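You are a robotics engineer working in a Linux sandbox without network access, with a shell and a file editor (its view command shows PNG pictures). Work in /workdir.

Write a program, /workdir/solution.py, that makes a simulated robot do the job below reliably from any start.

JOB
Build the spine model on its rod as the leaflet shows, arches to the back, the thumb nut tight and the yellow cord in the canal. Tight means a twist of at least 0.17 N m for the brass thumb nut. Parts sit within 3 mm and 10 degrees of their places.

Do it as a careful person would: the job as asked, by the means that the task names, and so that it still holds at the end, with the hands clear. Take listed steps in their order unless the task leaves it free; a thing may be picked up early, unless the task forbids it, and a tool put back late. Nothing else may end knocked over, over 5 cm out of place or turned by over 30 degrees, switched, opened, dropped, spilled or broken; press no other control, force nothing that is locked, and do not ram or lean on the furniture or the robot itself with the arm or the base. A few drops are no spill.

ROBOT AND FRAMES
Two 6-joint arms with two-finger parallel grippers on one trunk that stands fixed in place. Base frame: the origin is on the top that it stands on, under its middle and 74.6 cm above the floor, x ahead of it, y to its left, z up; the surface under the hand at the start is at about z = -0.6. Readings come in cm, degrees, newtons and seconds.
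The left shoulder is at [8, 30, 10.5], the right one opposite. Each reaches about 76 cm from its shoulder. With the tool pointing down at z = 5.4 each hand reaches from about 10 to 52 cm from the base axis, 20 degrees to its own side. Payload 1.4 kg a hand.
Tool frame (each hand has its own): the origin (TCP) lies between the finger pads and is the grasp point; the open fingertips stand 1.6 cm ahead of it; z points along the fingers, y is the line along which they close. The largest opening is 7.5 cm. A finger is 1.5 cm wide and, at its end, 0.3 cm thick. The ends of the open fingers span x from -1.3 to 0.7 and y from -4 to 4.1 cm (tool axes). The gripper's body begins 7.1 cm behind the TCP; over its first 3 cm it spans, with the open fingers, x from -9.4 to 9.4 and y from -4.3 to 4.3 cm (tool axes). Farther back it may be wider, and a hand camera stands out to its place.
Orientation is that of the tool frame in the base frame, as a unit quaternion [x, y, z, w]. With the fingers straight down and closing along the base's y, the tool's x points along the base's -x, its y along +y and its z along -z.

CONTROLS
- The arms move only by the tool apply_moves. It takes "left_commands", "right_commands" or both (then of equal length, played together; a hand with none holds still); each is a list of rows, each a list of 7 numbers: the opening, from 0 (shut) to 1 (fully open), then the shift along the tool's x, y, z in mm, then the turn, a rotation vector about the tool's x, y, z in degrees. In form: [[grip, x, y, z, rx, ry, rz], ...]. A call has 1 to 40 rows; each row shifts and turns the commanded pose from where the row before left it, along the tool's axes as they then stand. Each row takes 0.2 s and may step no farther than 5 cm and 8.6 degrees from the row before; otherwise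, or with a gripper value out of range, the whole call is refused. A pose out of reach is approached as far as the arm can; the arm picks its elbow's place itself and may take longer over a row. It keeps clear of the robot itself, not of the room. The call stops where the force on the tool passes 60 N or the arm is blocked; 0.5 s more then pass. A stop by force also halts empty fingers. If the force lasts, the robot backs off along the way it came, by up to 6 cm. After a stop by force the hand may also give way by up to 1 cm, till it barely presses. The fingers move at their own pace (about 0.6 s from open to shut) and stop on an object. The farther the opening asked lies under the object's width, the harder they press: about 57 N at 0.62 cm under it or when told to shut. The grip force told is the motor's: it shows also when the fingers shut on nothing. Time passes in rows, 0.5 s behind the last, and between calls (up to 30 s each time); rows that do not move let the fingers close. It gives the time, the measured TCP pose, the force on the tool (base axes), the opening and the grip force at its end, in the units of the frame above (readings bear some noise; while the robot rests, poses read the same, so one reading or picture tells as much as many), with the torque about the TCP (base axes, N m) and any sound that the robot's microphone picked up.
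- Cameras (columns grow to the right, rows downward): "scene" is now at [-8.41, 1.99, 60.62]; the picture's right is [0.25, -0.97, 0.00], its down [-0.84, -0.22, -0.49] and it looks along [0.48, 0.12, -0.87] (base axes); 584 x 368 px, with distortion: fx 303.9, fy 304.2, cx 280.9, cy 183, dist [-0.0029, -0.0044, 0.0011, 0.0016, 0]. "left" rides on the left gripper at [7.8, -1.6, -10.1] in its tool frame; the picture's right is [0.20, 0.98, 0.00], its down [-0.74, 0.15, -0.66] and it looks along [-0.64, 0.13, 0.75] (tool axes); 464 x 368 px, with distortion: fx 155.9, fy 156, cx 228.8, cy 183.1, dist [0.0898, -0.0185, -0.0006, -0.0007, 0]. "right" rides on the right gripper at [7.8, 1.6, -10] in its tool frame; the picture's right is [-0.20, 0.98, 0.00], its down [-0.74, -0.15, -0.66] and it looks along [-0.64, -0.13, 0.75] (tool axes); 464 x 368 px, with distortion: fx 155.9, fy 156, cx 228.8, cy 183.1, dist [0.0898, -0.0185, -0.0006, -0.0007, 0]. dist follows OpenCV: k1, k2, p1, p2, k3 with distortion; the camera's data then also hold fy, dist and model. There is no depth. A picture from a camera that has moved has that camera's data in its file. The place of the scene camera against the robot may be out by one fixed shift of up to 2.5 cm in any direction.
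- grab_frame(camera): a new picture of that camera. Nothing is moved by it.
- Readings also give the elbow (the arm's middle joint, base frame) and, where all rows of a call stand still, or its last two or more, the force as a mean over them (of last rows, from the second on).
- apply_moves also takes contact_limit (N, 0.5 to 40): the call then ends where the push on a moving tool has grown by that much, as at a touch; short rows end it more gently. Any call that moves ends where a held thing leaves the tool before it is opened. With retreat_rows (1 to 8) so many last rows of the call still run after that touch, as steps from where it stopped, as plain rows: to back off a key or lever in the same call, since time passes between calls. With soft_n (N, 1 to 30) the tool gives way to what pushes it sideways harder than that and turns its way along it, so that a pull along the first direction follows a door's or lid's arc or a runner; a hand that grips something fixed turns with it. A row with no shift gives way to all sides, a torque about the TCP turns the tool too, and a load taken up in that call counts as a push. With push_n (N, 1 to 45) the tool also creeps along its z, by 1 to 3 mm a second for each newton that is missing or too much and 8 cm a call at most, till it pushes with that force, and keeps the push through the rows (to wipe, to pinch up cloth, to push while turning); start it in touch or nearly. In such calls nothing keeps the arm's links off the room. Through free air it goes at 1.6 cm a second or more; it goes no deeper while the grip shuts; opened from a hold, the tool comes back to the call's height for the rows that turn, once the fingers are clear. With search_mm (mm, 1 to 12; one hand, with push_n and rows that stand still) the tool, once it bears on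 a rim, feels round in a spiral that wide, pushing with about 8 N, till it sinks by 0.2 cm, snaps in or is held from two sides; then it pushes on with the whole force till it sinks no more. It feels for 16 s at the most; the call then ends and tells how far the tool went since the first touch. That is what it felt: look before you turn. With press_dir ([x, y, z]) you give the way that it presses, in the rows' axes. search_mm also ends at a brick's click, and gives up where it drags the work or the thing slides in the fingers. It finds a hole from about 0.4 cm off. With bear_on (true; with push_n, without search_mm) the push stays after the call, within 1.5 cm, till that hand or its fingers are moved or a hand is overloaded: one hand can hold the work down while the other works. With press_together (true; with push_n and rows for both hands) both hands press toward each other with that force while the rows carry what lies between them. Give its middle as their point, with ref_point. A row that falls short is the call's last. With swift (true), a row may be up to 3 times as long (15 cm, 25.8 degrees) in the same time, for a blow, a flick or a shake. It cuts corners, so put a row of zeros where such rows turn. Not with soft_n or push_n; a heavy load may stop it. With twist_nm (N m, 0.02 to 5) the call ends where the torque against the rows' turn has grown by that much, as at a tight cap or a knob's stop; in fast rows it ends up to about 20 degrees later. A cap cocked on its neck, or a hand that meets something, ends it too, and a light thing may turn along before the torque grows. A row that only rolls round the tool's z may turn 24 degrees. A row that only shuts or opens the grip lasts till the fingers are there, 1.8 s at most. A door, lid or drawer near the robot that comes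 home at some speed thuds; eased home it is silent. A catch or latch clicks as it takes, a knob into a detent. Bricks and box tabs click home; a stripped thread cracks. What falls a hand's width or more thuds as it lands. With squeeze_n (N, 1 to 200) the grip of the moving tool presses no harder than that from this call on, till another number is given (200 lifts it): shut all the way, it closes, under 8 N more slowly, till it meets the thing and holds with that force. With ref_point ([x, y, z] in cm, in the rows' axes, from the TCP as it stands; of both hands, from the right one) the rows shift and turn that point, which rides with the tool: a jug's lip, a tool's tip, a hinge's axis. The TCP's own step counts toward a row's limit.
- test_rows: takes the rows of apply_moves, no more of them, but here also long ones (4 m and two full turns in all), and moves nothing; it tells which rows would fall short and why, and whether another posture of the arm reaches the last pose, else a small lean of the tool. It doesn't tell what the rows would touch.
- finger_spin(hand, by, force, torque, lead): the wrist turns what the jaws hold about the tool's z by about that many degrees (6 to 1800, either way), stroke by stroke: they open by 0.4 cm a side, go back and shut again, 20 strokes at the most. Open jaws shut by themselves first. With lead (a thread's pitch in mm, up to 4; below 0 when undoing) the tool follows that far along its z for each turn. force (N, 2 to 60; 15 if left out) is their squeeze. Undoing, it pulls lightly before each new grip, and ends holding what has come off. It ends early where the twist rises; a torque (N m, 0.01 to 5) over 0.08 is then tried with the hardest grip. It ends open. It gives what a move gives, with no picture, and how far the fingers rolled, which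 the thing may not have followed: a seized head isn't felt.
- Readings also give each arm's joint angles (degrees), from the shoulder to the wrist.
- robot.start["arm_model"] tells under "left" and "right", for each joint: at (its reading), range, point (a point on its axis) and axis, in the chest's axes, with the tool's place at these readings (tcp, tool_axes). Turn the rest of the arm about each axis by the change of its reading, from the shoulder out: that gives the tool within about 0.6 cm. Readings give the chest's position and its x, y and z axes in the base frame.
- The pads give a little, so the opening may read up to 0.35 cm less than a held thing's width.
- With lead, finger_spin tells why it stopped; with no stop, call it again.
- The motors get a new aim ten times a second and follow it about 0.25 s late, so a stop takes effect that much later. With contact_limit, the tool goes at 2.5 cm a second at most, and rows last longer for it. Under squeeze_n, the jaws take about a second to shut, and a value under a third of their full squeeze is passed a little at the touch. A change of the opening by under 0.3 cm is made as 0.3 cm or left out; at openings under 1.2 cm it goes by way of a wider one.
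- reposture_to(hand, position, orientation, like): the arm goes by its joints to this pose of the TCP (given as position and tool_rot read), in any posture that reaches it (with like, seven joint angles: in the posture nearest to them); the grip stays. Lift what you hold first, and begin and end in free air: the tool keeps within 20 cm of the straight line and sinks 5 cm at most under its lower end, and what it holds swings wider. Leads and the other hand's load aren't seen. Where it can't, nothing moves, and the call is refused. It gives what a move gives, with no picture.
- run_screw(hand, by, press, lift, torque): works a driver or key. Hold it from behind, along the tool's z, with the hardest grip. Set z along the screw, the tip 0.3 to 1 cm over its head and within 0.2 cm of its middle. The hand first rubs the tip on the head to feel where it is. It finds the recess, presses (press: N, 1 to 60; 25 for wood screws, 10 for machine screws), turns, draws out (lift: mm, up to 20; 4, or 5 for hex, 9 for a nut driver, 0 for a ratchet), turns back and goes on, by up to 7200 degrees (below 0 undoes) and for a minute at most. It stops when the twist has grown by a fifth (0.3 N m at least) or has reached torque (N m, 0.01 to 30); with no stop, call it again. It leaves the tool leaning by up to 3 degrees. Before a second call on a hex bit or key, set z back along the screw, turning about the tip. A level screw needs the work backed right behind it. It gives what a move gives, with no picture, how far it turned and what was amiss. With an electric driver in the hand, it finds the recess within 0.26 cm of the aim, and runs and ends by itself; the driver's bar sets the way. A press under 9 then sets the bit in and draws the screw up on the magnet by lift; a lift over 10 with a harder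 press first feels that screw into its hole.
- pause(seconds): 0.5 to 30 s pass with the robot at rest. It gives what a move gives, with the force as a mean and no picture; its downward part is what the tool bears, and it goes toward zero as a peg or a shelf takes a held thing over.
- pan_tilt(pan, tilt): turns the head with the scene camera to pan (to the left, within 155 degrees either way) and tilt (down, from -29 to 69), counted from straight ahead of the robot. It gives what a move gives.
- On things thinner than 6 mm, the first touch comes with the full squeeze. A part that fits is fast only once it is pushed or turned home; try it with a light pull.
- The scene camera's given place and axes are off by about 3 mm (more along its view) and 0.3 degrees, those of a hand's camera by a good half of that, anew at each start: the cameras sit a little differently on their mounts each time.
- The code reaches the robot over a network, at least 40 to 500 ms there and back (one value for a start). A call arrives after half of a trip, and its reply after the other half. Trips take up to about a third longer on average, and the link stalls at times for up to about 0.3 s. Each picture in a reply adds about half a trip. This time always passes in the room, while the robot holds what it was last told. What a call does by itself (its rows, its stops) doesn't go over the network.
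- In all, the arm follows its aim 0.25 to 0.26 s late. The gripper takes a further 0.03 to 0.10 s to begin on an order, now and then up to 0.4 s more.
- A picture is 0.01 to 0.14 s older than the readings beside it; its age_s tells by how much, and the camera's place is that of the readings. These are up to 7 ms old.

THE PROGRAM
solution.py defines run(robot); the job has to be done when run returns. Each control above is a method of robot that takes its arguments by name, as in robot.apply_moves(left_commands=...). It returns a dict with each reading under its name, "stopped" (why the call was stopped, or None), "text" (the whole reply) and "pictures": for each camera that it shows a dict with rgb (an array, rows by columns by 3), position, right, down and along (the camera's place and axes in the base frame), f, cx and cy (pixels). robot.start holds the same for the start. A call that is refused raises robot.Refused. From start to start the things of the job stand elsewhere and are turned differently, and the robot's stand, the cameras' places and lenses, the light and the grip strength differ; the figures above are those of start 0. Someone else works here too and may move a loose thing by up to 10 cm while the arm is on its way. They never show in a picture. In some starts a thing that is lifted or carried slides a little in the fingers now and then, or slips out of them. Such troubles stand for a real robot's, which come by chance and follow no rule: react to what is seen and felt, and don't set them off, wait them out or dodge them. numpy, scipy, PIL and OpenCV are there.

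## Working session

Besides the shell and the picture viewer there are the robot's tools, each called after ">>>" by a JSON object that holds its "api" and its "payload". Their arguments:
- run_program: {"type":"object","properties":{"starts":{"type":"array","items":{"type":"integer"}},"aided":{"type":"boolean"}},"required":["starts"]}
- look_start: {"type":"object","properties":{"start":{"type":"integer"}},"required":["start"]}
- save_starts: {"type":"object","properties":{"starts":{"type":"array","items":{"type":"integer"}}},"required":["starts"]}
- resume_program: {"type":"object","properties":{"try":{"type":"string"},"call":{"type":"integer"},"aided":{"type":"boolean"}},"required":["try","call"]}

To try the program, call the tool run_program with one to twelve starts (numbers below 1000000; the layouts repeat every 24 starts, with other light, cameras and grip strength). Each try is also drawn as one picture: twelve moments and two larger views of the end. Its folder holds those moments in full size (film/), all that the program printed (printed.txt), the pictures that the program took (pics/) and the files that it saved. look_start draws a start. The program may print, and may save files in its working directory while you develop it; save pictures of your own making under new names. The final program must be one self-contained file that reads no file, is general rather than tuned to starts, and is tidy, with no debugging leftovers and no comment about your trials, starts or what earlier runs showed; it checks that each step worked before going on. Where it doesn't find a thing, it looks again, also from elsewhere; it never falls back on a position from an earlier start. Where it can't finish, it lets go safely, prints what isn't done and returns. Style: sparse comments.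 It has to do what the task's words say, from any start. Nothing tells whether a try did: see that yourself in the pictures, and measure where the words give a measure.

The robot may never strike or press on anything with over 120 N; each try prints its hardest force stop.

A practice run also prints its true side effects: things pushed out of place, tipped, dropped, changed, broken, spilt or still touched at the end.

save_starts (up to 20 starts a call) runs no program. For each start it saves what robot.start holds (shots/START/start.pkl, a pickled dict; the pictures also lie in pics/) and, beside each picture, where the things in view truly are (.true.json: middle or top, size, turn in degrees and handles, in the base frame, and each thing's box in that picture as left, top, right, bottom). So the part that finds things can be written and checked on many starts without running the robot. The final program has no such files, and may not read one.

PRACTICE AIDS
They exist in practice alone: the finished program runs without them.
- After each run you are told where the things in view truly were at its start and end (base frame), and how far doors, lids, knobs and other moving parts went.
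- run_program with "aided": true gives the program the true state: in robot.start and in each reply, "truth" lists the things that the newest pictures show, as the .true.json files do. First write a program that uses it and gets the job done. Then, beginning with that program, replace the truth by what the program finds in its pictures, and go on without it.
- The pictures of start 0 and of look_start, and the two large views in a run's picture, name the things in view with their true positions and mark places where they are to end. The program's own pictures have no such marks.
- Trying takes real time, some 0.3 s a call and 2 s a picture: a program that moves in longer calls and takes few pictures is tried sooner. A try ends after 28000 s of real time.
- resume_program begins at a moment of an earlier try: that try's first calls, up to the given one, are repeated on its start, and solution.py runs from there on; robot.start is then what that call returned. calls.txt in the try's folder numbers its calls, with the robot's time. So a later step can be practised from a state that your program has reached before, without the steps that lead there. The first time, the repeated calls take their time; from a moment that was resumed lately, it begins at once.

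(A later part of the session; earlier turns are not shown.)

```bash
cd /workdir && cat src/e_shapes.py src/f_vision.py src/g_world.py
```

```text
TABLE, TOP, SIDE, HOLE, EXTRA, TIP, UNKNOWN = range(7)
BONE = np.array([205, 192, 168])
TIPS = {"red": (185, 60, 35), "orange": (195, 105, 30), "yellow": (195, 155, 40),
        "green": (40, 130, 70), "blue": (40, 100, 185), "purple": (125, 75, 165)}
# width, depth and height of the body, and the span of the side processes
VERTEBRAE = {"red": (5.0, 3.6, 2.55, 8.6), "orange": (4.85, 3.5, 2.52, 8.8), "yellow": (4.7, 3.35, 2.46, 9.3),
             "green": (4.5, 3.2, 2.4, 8.4), "blue": (4.3, 3.1, 2.35, 7.6), "purple": (4.1, 2.95, 2.2, 5.6)}
CANAL = 2.7
PLATE_TOP, SACRUM_TOP, BAR_TOP, ROD_TOP = 1.6, 5.6, 24.35, 27.3
CORD_SLOPE = 9.0


def oval(depth, width, z, power=2.0, x=0.0):
    ray = heading(np.arange(0, 360, 9.0))
    return ray / (abs(ray) ** power).sum(1, keepdims=True) ** (1 / power) * [depth / 2, width / 2, 0] + [x, 0, z]


def prism(depth, width, low, high, power=2.0, x=0.0, paints=(SIDE, TOP)):
    top = oval(depth, width, high, power, x)
    return [(np.vstack([top, oval(depth, width, low, power, x)]), paints[0]), (top, paints[1])]


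def blob(radius, *centres):
    ball = unit(np.array([v for v in itertools.product((-1.0, 0, 1), repeat=3) if any(v)]))
    return np.vstack([radius * ball + centre for centre in centres])


class Shape:
    """A thing as convex solids in painting order; x points to its back, the origin lies under its hole."""

    def __init__(self, solids, colours, blocks, width=0.0, height=0.0, period=360):
        self.solids, self.blocks = solids, np.array(blocks, float)
        self.colours = np.array([(80, 100, 85), *colours], float)
        self.width, self.height, self.period = width, height, period
        self.points = np.vstack([points for points, _ in solids])
        self.radius = norm(self.points[:, :2]).max()


def vertebra(width, depth, height, span, tip):
    z = height / 2
    half = [(0.42, 0.6, [(1.2, 1.25, 0.6), (3.2, 1.2, 0.5)]), (0.36, 0.9, [(3.3, 1.1, 0.4), (3.95, 0, 0.4)]),
            (0.45, 0.1, [(3.7, 1.95, 0.4)]), (0.38, 0.1, [(2.5, 1.5, 0.25), (2.95, span / 2 - 0.4, 0.25)])]
    arch = [(blob(r, *np.multiply(ridge, [1, y, 1]) + z * UP), drop) for r, drop, ridge in half for y in (-1, 1)]
    side, top = prism(depth, width, 0, height, 2.4)
    solids = [side, (oval(2, 2, 0.4, x=CANAL), SIDE), *[(np.vstack([p, p - drop * UP]), SIDE) for p, drop in arch],
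              (blob(0.42, (4.7, 0, z - 0.3), (4.7, 0, z + 0.2), (6.7, 0, z - 0.3), (6.7, 0, z)), TIP),
              *[(p, EXTRA) for p, _ in arch], top, (oval(0.72, 1.02, height, 20), HOLE)]
    blocks = [block((0, 0), height, half=(0.2, (width - depth) / 2 + 0.2), radius=depth / 2 - 0.2),
              block((3.2, 0), z + 0.9, half=(0.4, 1.7), radius=0.7),
              block((2.85, 0), z + 0.6, half=(0, span / 2 - 0.5), radius=0.5),
              block((5.6, 0), z + 0.6, half=(1.2, 0), radius=0.45)]
    return Shape(solids, [BONE, BONE * 0.45, BONE * 0.25, BONE * 0.92, tip], blocks, width, height)


def ring(depth, width, height, hole, colours):
    flat = depth < width
    solids = prism(depth, width, 0, height, 2.4 if flat else 2) + [(oval(*hole, height, 20 if flat else 2), HOLE)]
    blocks = [block((0, 0), height, half=(0, (width - depth) / 2), radius=depth / 2)]
    return Shape(solids, colours, blocks, width, height, 180 if flat else 0)


def cord():
    """It lies on its flange and its tip; x points to the tip and the origin lies under the flange."""
    def piece(*rings):
        points = np.vstack([oval(size, size, along) for along, size in rings])
        return points @ turn(1, 90 + CORD_SLOPE).T + 1.2 * UP, TOP

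    solids = [piece((0, 1.05), (5.5, 0.9), (7.0, 0.25)), piece((-0.15, 2.4), (0.15, 2.4)), piece((-2.15, 1.2), (0, 1.2))]
    blocks = [block((3.4, 0), 1.5, half=(3.2, 0), radius=0.5), block((0, 0), 2.4, half=(0, 0.9), radius=0.3),
              block((-0.8, 0), 2.2, half=(0.7, 0), radius=0.7)]
    return Shape(solids, [(180, 160, 90)], blocks, 1.3, 1.2)


def stand():
    wings = [(blob(1.7, (0.6, y * 2.2, 3.6), (0.8, y * 4.0, 3.7)), EXTRA) for y in (-1, 1)]
    solids = (prism(15, 17, 0, PLATE_TOP, 60, 1.25) + wings + [(blob(1.6, (3.0, 0, 3.6)), EXTRA)]
              + [(np.vstack([oval(3.1, 3.8, PLATE_TOP), oval(3.8, 5.2, SACRUM_TOP, 2.4)]), HOLE),
                 (oval(3.8, 5.2, SACRUM_TOP, 2.4), TIP)])
    blocks = [block((1.25, 0), PLATE_TOP, half=(7.5, 8.5)), block((1.5, 0), SACRUM_TOP, half=(1.5, 3.6), radius=2.1),
              block((0, 0), ROD_TOP, radius=0.5)]
    return Shape(solids, [(215, 215, 215), (120, 120, 120), BONE * 0.7, BONE * 0.85, BONE], blocks, 17, PLATE_TOP)


def holder():
    solids = prism(8, 8, 0, 0.5, 60) + prism(6, 6, 0.5, 7.8, 60) + [(oval(1.3, 1.3, 7.8), HOLE)]
    return Shape(solids, [(205, 175, 140), (130, 100, 60), (50, 35, 20)], [block((0, 0), 7.8, half=(4, 4))], 8, 4, 90)


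def leaflet():
    def board(half, low, high):
        return np.array([(0.573 * z - 9.7, y, z) for z in (low, high) for y in (-half, half)])

    steps = [block((1.25 * k, 0), 4.42 * (k + 1), half=(9.7 - 1.25 * k, 21)) for k in range(6)]
    return Shape([(board(21, 0, 8), TOP), (board(19.5, 1.5, 12), UNKNOWN), (board(26, 7, 12), UNKNOWN)], [(190, 188, 182)], steps, 42, 0)


SHAPES = {name: vertebra(*size, TIPS[name]) for name, size in VERTEBRAE.items()}
SHAPES.update(
    vertebra=vertebra(4.55, 3.3, 2.45, 8.0, (130, 110, 85)), cord=cord(), stand=stand(), holder=holder(),
    disc=ring(3.1, 4.35, 0.78, (0.75, 1.12), [(170, 195, 220), (85, 110, 135), (40, 55, 65)]),
    collar=ring(2.2, 2.2, 0.9, (0.65, 0.65), [(65, 65, 65), (15, 15, 15), (5, 5, 5)]),
    nut=ring(2.4, 2.4, 1.4, (0.6, 0.6), [(190, 150, 80), (55, 45, 15), (50, 30, 5)]), leaflet=leaflet())
# other colours that the top takes under a lamp's sheen
SHEENS = {"collar": [(92, 92, 92)]}


class Thing:
    """A shape at a place on the table, with how well it matched the picture."""

    def __init__(self, kind, p, yaw=0.0, score=0.0, colours=None):
        self.kind, self.p, self.yaw, self.score, self.colours = kind, np.array(p, float), yaw, score, colours

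    @property
    def shape(self):
        return SHAPES[self.kind]

    def blocks(self):
        blocks = self.shape.blocks.copy()
        blocks[:, :2] = blocks[:, :2] @ turn(2, self.yaw)[:2, :2].T + self.p[:2]
        return list(blocks + [0, 0, self.yaw, 0, 0, 0, self.p[2]])


# brightness, red against green, yellow against blue
OPPONENT = np.array([[0.33, 0.34, 0.33], [1.0, -1.0, 0.0], [0.35, 0.35, -0.7]], np.float32).T


def fill(image, corners, value):
    hull = cv2.convexHull(np.rint(np.clip(corners, -3000, 3000) * 16).astype(np.int32))
    cv2.fillConvexPoly(image, hull, value, shift=4)


def open_pixels(view, blocks=(), balls=()):
    """Where the picture is hidden neither by the gripper nor by the given blocks and balls."""
    mask = np.ones(view.rgb.shape[:2], np.uint8)
    solids = [blob(ball[3], ball[:3]) for ball in balls]
    for x, y, yaw, a, b, radius, top in blocks:
        rim = oval(2, 2, 0) * (radius + 0.2 + 0.06 * b) + np.sign(oval(1, 1, 0)) * [a, b, 0]
        rim = rim @ turn(2, yaw).T + [x, y, 0]
        solids.append(np.vstack([rim + z * UP for z in np.linspace(0, top, 6)]))
    for points in solids:
        ahead = unit(points - view.p) @ view.rot[:, 2] > 0.3
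        if ahead.sum() > 2:
            fill(mask, view.project(points[ahead]), 0)
    return mask & gripper_free(view)


def overhead(view, mask, centre, half, cell):
    """The picture redrawn on the level plane through centre, with where it is valid."""
    steps = np.arange(-half, half + 1) * cell
    points = centre + vec(steps, steps[:, None], 0)
    pixels = view.project(points).astype(np.float32)
    blur = max(0.4 * cell * view.matrix[0, 0] / norm(centre - view.p), 0.3)
    image = cv2.remap(cv2.GaussianBlur(view.rgb, (0, 0), blur), pixels, None, cv2.INTER_LINEAR)
    valid = cv2.remap(mask, pixels, None, cv2.INTER_NEAREST) * ((points - view.p) @ view.rot[:, 2] > 1)
    return image.astype(np.float32), valid.astype(np.float32), points


def paint(shape, yaw, eye, half, cell, pixel):
    """How much of each cell of the plane of its top each paint of the shape covers, seen from eye."""
    size, count = 2 * half + 1, len(shape.colours)
    labels = np.zeros((3 * size, 3 * size), np.uint8)
    for points, label in shape.solids:
        rays = points @ turn(2, yaw).T - eye
        flat = eye[:2] + rays[:, :2] * (shape.height - eye[2]) / np.minimum(rays[:, 2:], -1)
        fill(labels, 3 * (flat / cell + half) + 1, label)
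    cover = np.array([cv2.resize((labels == k).astype(np.float32), (size, size), interpolation=cv2.INTER_AREA)
                      for k in range(count)])
    near = cv2.distanceTransform((cover[1:].sum(0) < 0.5).astype(np.uint8), cv2.DIST_L2, 3)
    cover = ndimage.gaussian_filter(cover, (0, *[max(0.6 * pixel / cell, 0.4)] * 2))
    return cover * (near <= rim_width(shape, cell) / cell)


def rim_width(shape, cell):
    return max(0.5 + 0.06 * shape.width, 3 * cell)


def summit(values):
    """Where a parabola through three values peaks, counted from the middle one."""
    if len(values) < 3:
        return 0.0
    return (values[2] - values[0]) / max(4 * values[1] - 2 * values[0] - 2 * values[2], 1e-9)


def match(view, mask, guess, radius, yaws, cell):
    """The best fit of a thing within radius of the guess, by correlation with its painted likeness."""
    shape, eye = guess.shape, view.p - guess.p
    pixel = norm(eye) / view.matrix[0, 0]
    rise = shape.points[:, 2] - shape.height
    spread = norm(shape.points[:, :2]) * (eye[2] - shape.height) + abs(rise) * norm(eye[:2])
    half = int((min((spread / np.maximum(eye[2] - shape.points[:, 2], 1)).max(), 4 * shape.radius)
                + rim_width(shape, cell)) / cell) + 1
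    reach = int(radius / cell) + 1
    image, valid, _ = overhead(view, mask, guess.p + shape.height * UP, half + reach, cell)
    if valid.sum() < 20:
        return Thing(guess.kind, guess.p, guess.yaw)
    colours = shape.colours if guess.colours is None else guess.colours
    covers = np.array([paint(shape, yaw, eye, half, cell, pixel) for yaw in yaws])
    support = covers.sum(1, keepdims=True)
    model = np.einsum("nkyx,kc->ncyx", covers, ((colours - colours[TABLE]) @ OPPONENT).astype(np.float32))
    seen = np.moveaxis((image - colours[TABLE]) @ OPPONENT, -1, 0)[None].astype(np.float32) * valid
    size = [fft.next_fast_len(len(valid), True)] * 2
    seen, seen2, there, model, model2, inside = (fft.rfft2(a, size) for a in (
        seen, (seen ** 2).sum(1, keepdims=True), valid[None, None], model, (model ** 2).sum(1, keepdims=True), support))

    def total(product):
        return fft.irfft2(product, size)[..., :2 * reach + 1, :2 * reach + 1]

    count = np.maximum(total(there * inside.conj())[:, 0], 1)
    seen_sum, model_sum = total(seen * inside.conj()), total(there * model.conj())
    shared = total((seen * model.conj()).sum(1)) - (seen_sum * model_sum).sum(1) / count
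    seen_power = total(seen2 * inside.conj())[:, 0] - (seen_sum ** 2).sum(1) / count + 40 * count
    model_power = total(there * model2.conj())[:, 0] - (model_sum ** 2).sum(1) / count + 20 * count
    shown = count / (support.sum((2, 3))[..., None] + 1)
    score = shared / np.sqrt(abs(seen_power * model_power)) * np.clip(shown * 2.5 - 0.25, 0, shown ** 0.25)
    k, row, col = np.unravel_index(score.argmax(), score.shape)
    shift = vec(col + summit(score[k, row, col - 1:col + 2]) - reach, row + summit(score[k, row - 1:row + 2, col]) - reach, 0)
    yaw = np.interp(k + summit(score[k - 1:k + 2].max((1, 2), initial=-1)), range(len(yaws)), yaws)
    window = np.s_[row:row + 2 * half + 1, col:col + 2 * half + 1]
    cover = (covers[k] * valid[window]).reshape(len(colours), -1)
    colours = np.linalg.solve(cover @ cover.T + 0.1 * np.eye(len(colours)),
                              cover @ image[window].reshape(-1, 3) + 0.1 * colours)
    return Thing(guess.kind, guess.p + shift * cell, yaw, score[k, row, col], colours)


def contrast(thing, palette):
    """1 where its upper faces stand out from the table as in the palette, less where they are faint."""
    seen, known = ((c[TOP:TIP:EXTRA - TOP] - c[TABLE]) @ OPPONENT for c in (thing.colours, palette))
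    return np.clip(((seen * known).sum(1) + 100) / ((known * known).sum(1) + 200) * 2, 0, 1).min()


def locate(view, mask, guess, radius, swing=180):
    """Find a thing near the guess and up to swing degrees from its yaw, first roughly, then finely."""
    shape = guess.shape
    pixel = norm(view.p - guess.p) / view.matrix[0, 0]
    swing, step = min(swing, shape.period / 2), 15 if guess.kind == "disc" else 8
    rough = max(0.2, shape.radius / 25)
    yaws = guess.yaw + step * np.arange(-(swing // step), swing // step + 1)
    palettes = [np.vstack([shape.colours[:TOP], top, shape.colours[SIDE:]])
                for top in (shape.colours[TOP], *SHEENS.get(guess.kind, ()))]
    first = found = max((match(view, mask, Thing(guess.kind, guess.p, colours=colours), radius, yaws, rough)
                         for colours in palettes), key=lambda thing: thing.score)
    if first.score > 0.3:
        for cell, step in ((max(rough / 2, 0.7 * pixel), step / 2.5), (max(rough / 3, 0.6 * pixel), step / 4)):
            found = match(view, mask, found, 1.5 * rough, found.yaw + step * np.arange(-1, 2)[::1 if shape.period else 3], cell)
        found.score = (first.score + found.score) / 2 * max(contrast(found, palette) for palette in palettes)
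    return found


def rod_place(views, guess, yaw, low, high, radius=None):
    """The place near the guess where both edges of the bar, or of a round piece, show most sharply in all views."""
    steps, heights = np.arange(-0.9, 0.91, 0.02), np.linspace(low, high, 60)
    shifts = vec(steps, steps[:, None], 0)
    across = np.arange(-2.2, 2.21, 0.02)
    votes = 0
    for view in views:
        side = heading(bearing(guess - view.p) + 90)
        pixels = view.project(guess + across[:, None] * side + heights[:, None, None] * UP).astype(np.float32)
        strip = cv2.remap(view.rgb.astype(np.float32), pixels, None, cv2.INTER_CUBIC)
        rows = cv2.remap(gripper_free(view), pixels, None, cv2.INTER_NEAREST)[:, 40:-40].all(1)
        edges = np.sqrt(norm(ndimage.gaussian_filter1d(strip, 2, axis=1, order=1)))[rows].sum(0) / (rows.sum() + 10)
        half = radius or abs(side @ turn(2, yaw)) @ [0.275, 0.425, 0]
        votes = votes + np.sqrt(np.interp(shifts @ side - half, across, edges) * np.interp(shifts @ side + half, across, edges))
    return guess + shifts.reshape(-1, 3)[cv2.GaussianBlur(votes, (0, 0), 1.5).argmax()]


def finger_middle(views):
    """Where the middle between the open fingers lies along the tool's y, as the hand's camera sees it."""
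    poses = [(v, *v.owner.pose(v.q, v.play)) for v in views]
    image = np.mean([v.rgb for v in views], (0, 3), np.float32)
    edge, shifts = np.linspace([(-0.6, 0, 1.3)], [(-2.0, 0, -0.2)], 20), np.arange(-0.6, 0.61, 0.02)
    found = []
    for side in (-1, 1):
        points = edge + vec(0, side * Arm.SPAN / 2 + shifts, 0)
        pixels = np.mean([v.project(p + points @ rot.T) for v, p, rot in poses], 0)
        strip = cv2.remap(image, pixels.astype(np.float32), None, cv2.INTER_CUBIC).mean(0)
        found.append(shifts[np.argmin(side * ndimage.gaussian_filter1d(strip, 2, order=1))])
    return np.clip(np.mean(found), -0.25, 0.25)


STOCK = {"stand": 1, "leaflet": 1, "holder": 1, "vertebra": 6, "cord": 1, "disc": 6, "nut": 1, "collar": 1}
FIXTURES = ("stand", "leaflet", "holder")
TABLE_SIZE = np.array([80, 120])


def family(kind):
    return "vertebra" if kind in TIPS else kind


def table_pose(view):
    """The middle and the yaw of the rectangle that covers most of the green top."""
    image, valid, points = overhead(view, gripper_free(view), vec(35, 0, 0), 100, 1.0)
    green, points = np.log(image[valid > 0] + 10) @ [-0.6, 1, -0.4], points[valid > 0]
    level = 0.4 * np.median(green[norm(points - [25, 0, 0]) < 20]) + 0.6 * np.percentile(green, 30)
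    fits = []
    for yaw in np.arange(-45, 45, 1.5):
        cells = np.histogram2d(*(points[green > level] @ turn(2, yaw)).T[:2], np.arange(-120.5, 121))[0]
        covered = cv2.GaussianBlur(cv2.blur(cells, (TABLE_SIZE[::-1] + 1).tolist()), (0, 0), 2)
        fits.append((covered.max(), yaw, np.unravel_index(covered.argmax(), covered.shape)))
    _, yaw, (x, y) = max(fits)
    return turn(2, yaw) @ vec(x - 120, y - 120, 0), yaw


def shows(view, mask, thing):
    eye = view.p - thing.p
    if unit(eye)[2] < 0.45 or norm(eye) / view.matrix[0, 0] > 0.3 + 0.01 * thing.shape.radius:
        return False
    pixels = view.project(thing.shape.points @ turn(2, thing.yaw).T + thing.p)[None].astype(np.float32)
    return cv2.remap(mask, pixels, None, cv2.INTER_NEAREST).mean() > (0.7 if thing.kind in FIXTURES else 0.92)


def hue(colour):
    return unit(colour - np.mean(colour, -1, keepdims=True) + 1e-6)


class World:
    """What is known to lie on the table."""

    def __init__(self, view):
        self.middle, self.yaw = table_pose(view)
        self.things, self.refuted = [], []

    def all(self, kind):
        return [t for t in self.things if kind in (t.kind, family(t.kind))]

    def parts(self):
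        return [t for t in self.things if t.kind not in FIXTURES and t.p[2] < SACRUM_TOP / 2]

    def missing(self):
        return [kind for kind, count in STOCK.items() if len(self.all(kind)) < count]

    def lacking(self):
        return [kind for kind in self.missing() if kind not in FIXTURES]

    def inset(self, points):
        """How far inside the table's edge the points lie."""
        return (TABLE_SIZE / 2 - abs((points - self.middle) @ turn(2, self.yaw))[..., :2]).min(-1)

    def blocks(self, *skip):
        return [b for t in self.things if t not in skip for b in t.blocks()]

    def obstacles(self, *skip):
        left = heading(self.yaw + 90)
        return self.blocks(*skip) + [block(self.middle - 112 * left, 99, self.yaw, (99, 50)),
                                     block(self.middle + 120 * left, 15, self.yaw, (99, 50))]

    def mask(self, view, *skip):
        return open_pixels(view, self.blocks(*skip) + view.robot[0], view.robot[1])

    def seeds(self, view, mask, kind):
        """The places on the table that stand out most in the thing's own colour."""
        shape, cell = SHAPES[kind], 0.5
        image, valid, points = overhead(view, mask, self.middle + shape.height * UP, 150, cell)
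        rays = view.p - points
        valid = (valid > 0) & (self.inset(points) > 1) & (unit(rays)[..., 2] > 0.35) & (norm(rays) < 0.45 * view.matrix[0, 0])
        if not valid.any():
            return []
        table = np.median(image[valid], 0)
        image[~valid] = table
        ground = table if kind in FIXTURES else cv2.medianBlur(image.astype(np.uint8), 31)
        likeness = ((image - ground) @ OPPONENT) @ unit((shape.colours[TOP] - shape.colours[TABLE]) @ OPPONENT)
        likeness = cv2.GaussianBlur(likeness, (0, 0), min(0.25 * shape.width, 4) / cell + 0.5) * valid
        peaks = (likeness == ndimage.maximum_filter(likeness, int(shape.radius / cell) + 5)) & (likeness > 4)
        return points[peaks][np.argsort(-likeness[peaks])[:4 if kind in FIXTURES else 2 * STOCK[kind] + 6]] * [1, 1, 0]

    def search(self, views, least=0.62):
        """Look for the missing things in these pictures, the large ones first."""
        for kind in self.missing():
            found = []
            radius = {"stand": 8, "leaflet": 20, "cord": 4}.get(kind, 0.6 * SHAPES[kind].width)
            swing = 32 if kind in ("stand", "leaflet") else 180
            for view in views:
                mask = self.mask(view)
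                found += [locate(view, mask, Thing(kind, p, self.yaw), radius, swing) for p in self.seeds(view, mask, kind)]
            for thing in sorted(found, key=lambda t: -t.score):
                doubt = 0.1 * sum(family(t.kind) == kind and norm(t.p - thing.p) < 4 for t in self.refuted)
                apart = block_distance(thing.p, self.blocks() + views[0].robot[0]) > (3 if kind in FIXTURES else -0.4)
                alone = all(norm(t.p - thing.p) > 2.8 for t in self.all(kind))
                if kind in self.missing() and thing.score > least + doubt and apart and alone:
                    self.things.append(thing)
        self.name_vertebrae()

    def review(self, views, radius):
        """Place each thing by all the pictures that should show it; drop it where most of them don't."""
        masks = [self.mask(view, *self.parts()) for view in views]
        sightings = []
        for thing in list(self.things):
            own = [self.mask(view, *self.things) for view in views] if thing.kind in FIXTURES else masks
            seen = [(v, locate(v, mask, thing, radius, 16)) for v, mask in zip(views, own) if shows(v, mask, thing)]
            good = [(v, t) for v, t in seen if t.score > 0.55]
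            if len(good) < 0.4 * len(seen) and thing.kind not in FIXTURES:
                self.drop(thing)
            elif good:
                weights = [(t.score - 0.5) * (v.matrix[0, 0] * v.p[2] / norm(v.p - t.p) ** 2) ** 2 for v, t in good]
                for name in ("p", "yaw", "score", "colours"):
                    setattr(thing, name, np.average([getattr(t, name) for _, t in good], 0, weights))
                sightings.append(good)
        self.name_vertebrae()
        return sightings

    def drop(self, thing):
        self.things.remove(thing)
        self.refuted.append(thing)

    def name_vertebrae(self):
        bones = [t for t in self.parts() if family(t.kind) == "vertebra"]
        names = [name for name in TIPS if all(t in bones for t in self.all(name))]
        if bones:
            tips = np.array([t.colours[TIP] * BONE / np.maximum(t.colours[EXTRA] + t.colours[TOP], 20) * 1.85 for t in bones])
            for i, k in zip(*linear_sum_assignment(-hue(tips) @ hue([TIPS[name] for name in names]).T)):
                bones[i].kind = names[k]
```

```bash
cd /workdir && cat src/h_rig.py src/i_plan.py
```

```text
PARK = np.array([0.0, -35, 90, 20, 90, 0])


class Rig:
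    """Both arms and the cameras: moves through free air and keeps the world up to date."""

    def __init__(self, robot):
        self.robot, self.head = robot, Head()
        self.arms = [Arm(robot, side) for side in ("left", "right")]
        self.calibration = Calibration([arm.chain for arm in self.arms] + [self.head])
        self.world = self.held = None
        self.failed = []
        self.rng = np.random.default_rng(1)

    def balls(self, arm, q):
        body = Body(arm.chain, Arm.SPAN)
        return np.c_[body.centres(q), body.radii]

    def other(self, arm):
        return self.arms[arm is self.arms[0]]

    def gaps(self, arm, q, blocks, opening=Arm.SPAN):
        """Clearance at each posture, with the other arm parked."""
        gaps, possible = np.full(q.shape[:-1], -9.0), arm.chain.room(q) > 2
        if possible.any():
            gaps[possible] = Body(arm.chain, opening).clearance(q[possible], blocks, self.balls(self.other(arm), PARK))
        return gaps

    def mistrust(self, arm, q):
        return sum(8.0 * (abs(q - bad).max(-1) < 14) for owner, bad in self.failed if owner is arm)

    def travel(self, arm, goal, alone=True):
        other = self.other(arm)
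        if alone:
            self.park(other)
        load = self.held.balls() if self.held and self.held.grip.arm is arm else None
        body, others = Body(arm.chain, max(arm.opening, arm.grip * Arm.SPAN), load), self.balls(other, other.q)
        blocks = [b for b in self.world.obstacles() if b[-1] > 2.7]
        ends = np.array([arm.goal, goal])

        def gap(q):
            return np.minimum(body.clearance(q, blocks, others), body.height(q) - 2.0)

        def free(q):
            return gap(q) > np.minimum(margin, (at_ends + margin / 30 * abs(q[:, None] - ends).max(-1)).min(-1))

        at_ends = gap(ends) - 0.3
        for margin in (2.5, 1.0):
            corners = route(arm.chain, *ends, free)
            if corners:
                return arm.swing(corners)
        raise Trouble("no free way for the arm")

    def park(self, arm):
        if abs(arm.q - PARK).max() > 3:
            self.travel(arm, PARK, alone=False)

    def fold(self, arm):
        """Draw the hand in over its own base and raise it, before anything is known of the table."""
        arm.sync()
        yaw = bearing(arm.pose()[0] - arm.chain.base)
        near = arm.chain.base * [1, 1, 0] + 20 * heading(yaw)
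        arm.swing([arm.chain.joints(near + z * UP, attitude(yaw, tilt)) for z, tilt in ((16, 0), (32, 55))] + [PARK])

    def masked(self, view, arms):
        balls = np.vstack([self.balls(arm, arm.q) for arm in arms])
        view.robot = frame_blocks(arms[0].chain, 12.0), balls * [1, 1, 1, 1.25]
        return view

    def scene(self, pan=None):
        if pan is not None:
            self.robot.pan_tilt(pan=pan, tilt=58)
        return self.masked(View(self.robot.grab_frame(camera="scene")["pictures"]["scene"], self.head), self.arms)

    def shot(self, arm, q):
        if not self.held:
            arm.grip = 1.0
        self.travel(arm, q)
        return self.masked(arm.view(), [self.other(arm)])

    def tour(self, arm, postures):
        views, left = [], list(postures)
        while left:
            try:
                views.append(self.shot(arm, left.pop(int(abs(left - arm.q).max(1).argmin()))))
            except Trouble as trouble:
                print(f"A view is left out: {trouble}")
        return views

    def lookouts(self, arm, low, high):
        """Random free postures: bearing toward the other arm, reach, height, turn, tilt and lean."""
        way, reach, z, yaw, tilt, lean = self.rng.uniform(low, high, (500, 6)).T
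        way = -arm.chain.mirror * way
        p = arm.chain.base * [1, 1, 0] + heading(way) * reach[:, None] + np.outer(z, UP)
        q = arm.chain.joints(p, attitude(way + yaw, tilt) @ turn(0, lean))
        return q[(self.gaps(arm, q, self.world.obstacles()) > 5) & (Body(arm.chain, Arm.SPAN).height(q) > 9)]

    def survey(self):
        for arm in self.arms:
            self.fold(arm)
        views = [self.scene(pan) for pan in (40, -40, 0)]
        self.world = World(views[-1])
        self.world.search(views)
        if not self.world.all("stand"):
            raise Trouble("the stand is not in sight")
        return views

    def dance(self, arm, count):
        """Pictures from postures that differ as much as they can."""
        q = self.lookouts(arm, (-20, 20, 11, -75, -10, -20), (65, 45, 26, 75, 50, 20))
        chosen = [q[0]]
        while len(chosen) < count:
            chosen.append(q[norm((q[:, None] - chosen) * [1, 1, 1, 1, 1, 0.5]).min(1).argmax()])
        return self.tour(arm, chosen)

    def calibrate(self, views, radii):
        for view in views:
            self.calibration.add(view)
        error = self.calibration.solve()
        for radius in radii:
            self.calibration.mark(self.world.review(self.calibration.views, radius))
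            error = self.calibration.solve()
        for arm in self.arms:
            own = [v for v in self.calibration.views if v.owner is arm.chain and v.opening > Arm.SPAN - 0.2]
            arm.middle[1] = finger_middle(own) if own else 0
        return error

    def hidden(self, eyes, points):
        """Whether something tall stands between the eyes and the points."""
        blocks = [b for b in self.world.blocks() + frame_blocks(self.arms[0].chain) if b[-1] > 2.7]
        return np.min([block_distance(points + t * (eyes - points), blocks) for t in np.linspace(0, 1, 12)], 0) < 1

    def eye(self, arm):
        return np.array([7.8, -1.6 * arm.chain.mirror, -10.05])

    def look(self, arm, thing, near, earlier):
        """A close, steep picture of the thing from a posture like near, along another line than the earlier ones."""
        grid = np.meshgrid(np.arange(0, 360, 15), (-15, 0, 15, 30, 45, 60), (14, 28), (17, 20, 25, 32))
        yaw, tilt, slant, distance = (a.ravel() for a in grid)
        rot = attitude(yaw, tilt)
        rays = apply(rot, turn(1, -slant) @ UP)
        eyes = thing.p + UP - rays * distance[:, None]
        q = arm.chain.joints(eyes - rot @ self.eye(arm), rot)
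        good = ((self.gaps(arm, q, self.world.obstacles()) > 1.8) & (Body(arm.chain, Arm.SPAN).height(q) > 3.6)
                & (rays[:, 2] < -0.4))
        cost = (distance / rays[:, 2] ** 2 + 0.2 * abs(q - near).max(1) + 40 * self.hidden(eyes, thing.p + UP)
                + 3 * self.mistrust(arm, q) + sum(60 * (rays @ unit(thing.p - v.p) > 0.88) for v in earlier))
        if not good.any():
            raise Trouble(f"no view of the {thing.kind}")
        arm.sync()
        return self.shot(arm, q[good][cost[good].argmin()])

    def explore(self):
        """Look with the hands at the least seen places on the table till all parts are found."""
        cells = vec(np.arange(-40, 41, 4), np.arange(-60, 61, 4)[:, None], 1).reshape(-1, 3)
        cells = cells @ turn(2, self.world.yaw).T + self.world.middle
        for arm in self.arms:
            self.park(arm)
        views, unseen = [self.scene()], np.ones(len(cells))
        for _ in range(10):
            view = views[-1]
            self.world.search([view], 0.7)
            if not self.world.lacking():
                return
            mask = cv2.erode(self.world.mask(view, *self.world.parts()), np.ones((13, 13)), borderValue=0)
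            shown = cv2.remap(mask, view.project(cells)[None].astype(np.float32), None, cv2.INTER_NEAREST)[0]
            unseen *= 1 - 0.92 * shown * (unit(view.p - cells)[:, 2] > 0.45)
            options = []
            for arm in self.arms:
                q = self.lookouts(arm, (-110, 15, 14, -90, -20, 0), (110, 52, 30, 90, 40, 0))[:80]
                p, rot = arm.chain.pose(q)
                eyes = (p + rot @ self.eye(arm))[:, None]
                rays = unit(cells - eyes)
                seen = (rays @ rot @ [-0.42, 0, 0.91] > 0.88) & (rays[..., 2] < -0.55) & ~self.hidden(eyes, cells)
                options += zip(seen @ unseen, itertools.repeat(arm), q)
            views.append(self.shot(*max(options, key=lambda option: option[0])[1:]))
        self.world.search(views, 0.5)


RISE = 4.5
KNOB = (-1.55, 0, 1.4)
YAWS = np.arange(0.0, 360, 15)


class Grip:
    """A way to hold a kind of part: across its body, or by a thin handle at a point of its own frame."""

    def __init__(self, arm, kind, twist, tilt, lean=0, handle=None, floor=0.0):
        self.arm, self.kind, self.twist, self.tilt = arm, kind, twist, tilt
        self.rot = attitude(twist, tilt) @ turn(0, lean)
        self.cost = abs(tilt) / 40 + abs(lean) / 10 + abs(wrap(twist, 90)) / 15 + 2 * bool(handle)
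        forward = np.clip(tilt / 45, -1, 1)
        if handle or kind == "cord":
            self.least = self.width = 1.15 if kind == "cord" else 0.85
            self.place, lift = (handle or KNOB) - self.rot @ vec(0.3 * max(forward, 0), 0, 0.8), 0.25
        else:
            body = SHAPES[kind].solids[0][0]
            self.least, self.width = np.ptp(body[:, 0]), np.ptp(body @ heading(twist + 90))
            self.place = -self.rot @ vec(0.7 * forward, 0, 1.5)
            lift = np.interp(tilt, (30, 55), (0.6, 1.25)) if kind in TIPS and not lean else 0.3 if kind == "nut" else 0.17
        self.opening = self.width + 1.3
        tips = self.place[2] + 1.6 * self.rot[2, 2] - abs(self.rot[2]) @ [0.7, self.opening / 2 + 0.3, 0]
        self.place += max(floor + lift - tips, 0) * UP - self.rot @ arm.middle

    def pose(self, p, yaw):
        return p + turn(2, yaw) @ self.place, turn(2, yaw) @ self.rot

    def joints(self, p, yaw):
        return self.arm.chain.joints(*self.pose(p, yaw))


def plain_ways(kind):
    twists = {360: (0, 180), 180: (0, 90), 0: (0,)}[SHAPES[kind].period]
    return list(itertools.product(twists, (-20, 0, 25, 50)))


def odd_ways(kind):
    tilts = (-35, -20, 0, 12, 25, 38, 51)
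    if kind == "cord":
        return list(itertools.product((-25, 0, 25, 155, 180, 205), tilts, (-45, -30, -15, 0, 15, 30, 45)))
    if kind not in TIPS:
        return list(itertools.product(range(0, SHAPES[kind].period or 1, 15), tilts))
    twists, span = (-25, 0, 25, 155, 180, 205), VERTEBRAE[kind][3]
    ways = [*itertools.product(twists, tilts, (-14, 0, 14)), *itertools.product(twists, tilts, (-25, 0, 25), [(5.9, 0, 1.1)])]
    for side in (-1, 1):
        process = (2.9, side * max(span / 2 - 0.5, 2.9), 1.4)
        ways += itertools.product(side * np.array([-75, -100, -120]), tilts[2:], [0], [process])
    return ways


class Held:
    """A part in the fingers, with its origin and its axes in the tool frame."""

    def __init__(self, thing, grip):
        p, rot = grip.arm.pose()
        self.thing, self.grip = thing, grip
        self.offset = rot.T @ (thing.p - p) * [1, 0, 1] + grip.arm.middle
        self.axes = rot.T @ turn(2, thing.yaw)

    def balls(self):
        points = self.thing.shape.points
        rim = points[np.unique((points @ blob(1, 0).T).argmax(0))]
        return np.c_[rim @ self.axes.T + self.offset, np.full(len(rim), 0.3)]

    def firm(self):
        return 0.85 * self.grip.least - 0.4 < self.grip.arm.opening < self.grip.width + 0.7


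class Handler(Rig):
    """Picks parts up and passes them over the table until the building arm can take them the right way."""

    builder = unfound = None

    def effort(self, thing, grip, p, yaw):
        """How awkward the grip is on the thing if it lies at p, turned by yaw; infinite where it won't do."""
        arm = grip.arm
        q = grip.joints(p, yaw)
        room = arm.chain.room(q)
        gaps = self.gaps(arm, q, self.world.obstacles(thing, *self.beneath(thing)), grip.opening)
        effort = (4 * np.maximum(1.2 - gaps, 0) + 0.3 * np.maximum(10 - room, 0) + ((q[..., 4] - 90) / 40) ** 2
                  + (q[..., 5] / 90) ** 2 + (norm(p - arm.chain.base) / 50) ** 4 + self.mistrust(arm, q))
        return np.where((gaps > 0.05) & (room > 2.5), effort, np.inf)

    def beneath(self, thing):
        """The parts that the cord rests on or against."""
        if thing.kind != "cord" or thing not in self.world.things:
            return []
        line = thing.p + np.outer(np.arange(-2, 7, 0.5), heading(thing.yaw))
        return [t for t in self.world.parts() if t is not thing and block_distance(line, t.blocks()).min() < 0.5]

    def final_grips(self, kind):
        ways = {"vertebra": [(0, 55)], "cord": [(180, -20), (180, -8)]}.get(family(kind), [(0, 50)])
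        return [Grip(self.builder, kind, *way) for way in ways]

    def free_spots(self, thing):
        """Places on the table, and for each of YAWS how crowded the thing would lie there."""
        blocks = self.world.blocks(thing) + frame_blocks(self.builder.chain)
        spots = vec(np.arange(10, 60, 3.5), np.arange(-49, 50, 3.5)[:, None], 0).reshape(-1, 3)
        spots = spots[(self.world.inset(spots) > 10) & (block_distance(spots, blocks) > 3.5)][:, None]
        points = thing.shape.points
        outline = points[(points @ heading(YAWS[::2]).T).argmax(0)] * [1, 1, 0]
        gaps = block_distance(spots[:, None] + outline @ turn(2, -YAWS), blocks).min(-1)
        return spots, np.where(gaps > 1.5, np.maximum(4.5 - gaps, 0) + norm(spots - thing.p) / 40, np.inf)

    def plan(self, thing, direct=True):
        """The next grip on the thing, the turn of it that looks alike, and where to set it down if it must be."""
        copies = 360 // (thing.shape.period or 15)
        alike = np.arange(copies) * 360 / copies
        finals = self.final_grips(thing.kind)
        efforts = np.array([self.effort(thing, grip, thing.p, thing.yaw + alike) for grip in finals])
        if direct and efforts.min() < 7 and not self.beneath(thing):
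            k, i = np.unravel_index(efforts.argmin(), efforts.shape)
            return finals[k], alike[i], None
        spots, crowding = self.free_spots(thing)
        rest = np.min([self.effort(thing, grip, spots, YAWS) for grip in finals], 0)
        rest = np.where(rest < 6, 2 * rest, np.inf)
        keep = np.union1d(np.r_[(rest + crowding).argmin(0), (rest + crowding).min(1).argsort()[:36:3]],
                          np.arange(0, len(spots), len(spots) // 12 + 1))
        spots, crowding, rest = spots[keep], crowding[keep], rest[keep]
        plain = [Grip(arm, thing.kind, *way) for arm in self.arms for way in plain_ways(thing.kind)]
        reach = np.array([self.effort(thing, grip, spots, YAWS) + grip.cost for grip in plain])
        for _ in range(2):
            rest = np.minimum(rest, 14 + (reach + (reach + crowding + rest).min((1, 2), keepdims=True)).min(0))
            rest = np.tile(rest.reshape(len(spots), copies, -1).min(1), copies)
        best, floor = (np.inf, None), 0.75 * bool(self.beneath(thing))
        for ways in (plain_ways, odd_ways):
            grips = [Grip(arm, thing.kind, *way, floor=floor) for arm in self.arms for way in ways(thing.kind)]
            efforts = np.array([2 * self.effort(thing, grip, thing.p, thing.yaw + alike) + grip.cost for grip in grips])
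            for k in efforts.min(1).argsort()[:12]:
                total = efforts[k].min() + self.effort(thing, grips[k], spots, YAWS) + crowding + rest
                if total.min() < best[0]:
                    spot, yaw = np.unravel_index(total.argmin(), total.shape)
                    best = total.min(), (grips[k], alike[efforts[k].argmin()], (spots[spot, 0], YAWS[yaw]))
            if best[1] and efforts.min() < 11:
                break
        return best[1]

    def inspect(self, thing, grip, alike):
        """Take a close look at a part, and another if it is unclear; tell whether the grip still suits it."""
        views, found = [], Thing(thing.kind, thing.p)
        while len(views) < 2 and found.score < 0.58:
            views.append(self.look(grip.arm, thing, grip.joints(thing.p, thing.yaw + alike), views))
            mask = self.world.mask(views[-1], *self.world.parts())
            for radius, swing in ((2.5, 25), (4, 180)):
                if found.score < 0.7:
                    found = max(found, locate(views[-1], mask, thing, radius, swing), key=lambda t: t.score)
        if found.score < (0.45 if norm(found.p - thing.p) < 0.8 else 0.55):
            self.world.drop(thing)
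            self.world.search(views, 0.7)
            return False
        same = norm(found.p - thing.p) < 1.2 and abs(found.yaw - thing.yaw) < 20
        thing.p, thing.yaw, thing.score = found.p, found.yaw, found.score
        thing.colours = (thing.colours + found.colours) / 2
        self.world.name_vertebrae()
        return same and thing.kind == grip.kind and np.isfinite(self.effort(thing, grip, thing.p, np.array([thing.yaw + alike]))[0])

    def descend(self, arm, q):
        self.travel(arm, arm.chain.raised(q, [RISE])[0])
        arm.lower(q)

    def pick(self, thing, grip):
        arm = grip.arm
        arm.grip = min(grip.opening / Arm.SPAN, 1)
        self.descend(arm, grip.joints(thing.p, thing.yaw))
        arm.jaws(0, squeeze_n=25 if thing.kind == "cord" else 45)
        held = Held(thing, grip)
        if not held.firm():
            raise Trouble(f"the fingers missed the {thing.kind}")
        self.held = held
        self.world.things.remove(thing)
        arm.rise(RISE + 0.3)

    def put(self, p, yaw):
        held, arm = self.held, self.held.grip.arm
        rot = held.grip.pose(p, yaw)[1]
        self.descend(arm, arm.chain.joints(p - rot @ held.offset + 0.05 * UP, rot))
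        self.release(arm.carried(held.offset) * [1, 1, 0], yaw)
        arm.rise(RISE)

    def release(self, p, yaw, play=1.3):
        held, arm = self.held, self.held.grip.arm
        if arm.opening < held.grip.width / 2:
            raise Trouble(f"the {held.thing.kind} slipped out")
        held.thing.p, held.thing.yaw = p, yaw
        self.world.things.append(held.thing)
        self.held = None
        arm.jaws(arm.opening + play)

    def put_aside(self):
        thing, grip = self.held.thing, self.held.grip
        spots, crowding = self.free_spots(thing)
        efforts = self.effort(thing, grip, spots, YAWS) + crowding
        spot, yaw = np.unravel_index(efforts.argmin(), efforts.shape)
        self.put(*((spots[spot, 0], YAWS[yaw]) if np.isfinite(efforts.min()) else (thing.p, thing.yaw)))

    def next_move(self, kind):
        """The part to handle next on the way to holding one of this kind, and the plan for it."""
        parts, stand = self.world.parts(), self.world.all("stand")[0]
        wanted = sorted((t for t in parts if t.kind == kind), key=lambda t: norm(t.p - stand.p - 10 * heading(stand.yaw)))
        choices = [(t, False) for t in parts if self.beneath(t)] + [(t, True) for t in wanted]
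        for thing in wanted:
            choices += [(t, False) for t in sorted(parts, key=lambda t: norm(t.p - thing.p))[1:] if norm(t.p - thing.p) < 16]
        for thing, direct in choices:
            plan = self.plan(thing, direct)
            if plan:
                return thing, *plan
        self.failed.clear()
        for thing in wanted:
            self.world.drop(thing)
        raise Trouble(f"no way to take the {kind}" if wanted else f"the {kind} is not in sight")

    def fetch(self, kind):
        for _ in range(10):
            at_hand = any(t.kind == kind for t in self.world.parts())
            if self.world.lacking() and (self.world.lacking() != self.unfound or not at_hand):
                self.explore()
            self.unfound = self.world.lacking()
            thing, grip, alike, spot = self.next_move(kind)
            if self.inspect(thing, grip, alike):
                thing.yaw += alike
                self.pick(thing, grip)
                if spot is None:
                    return
                self.put(*spot)
        raise Trouble(f"the {kind} does not come to hand")
```

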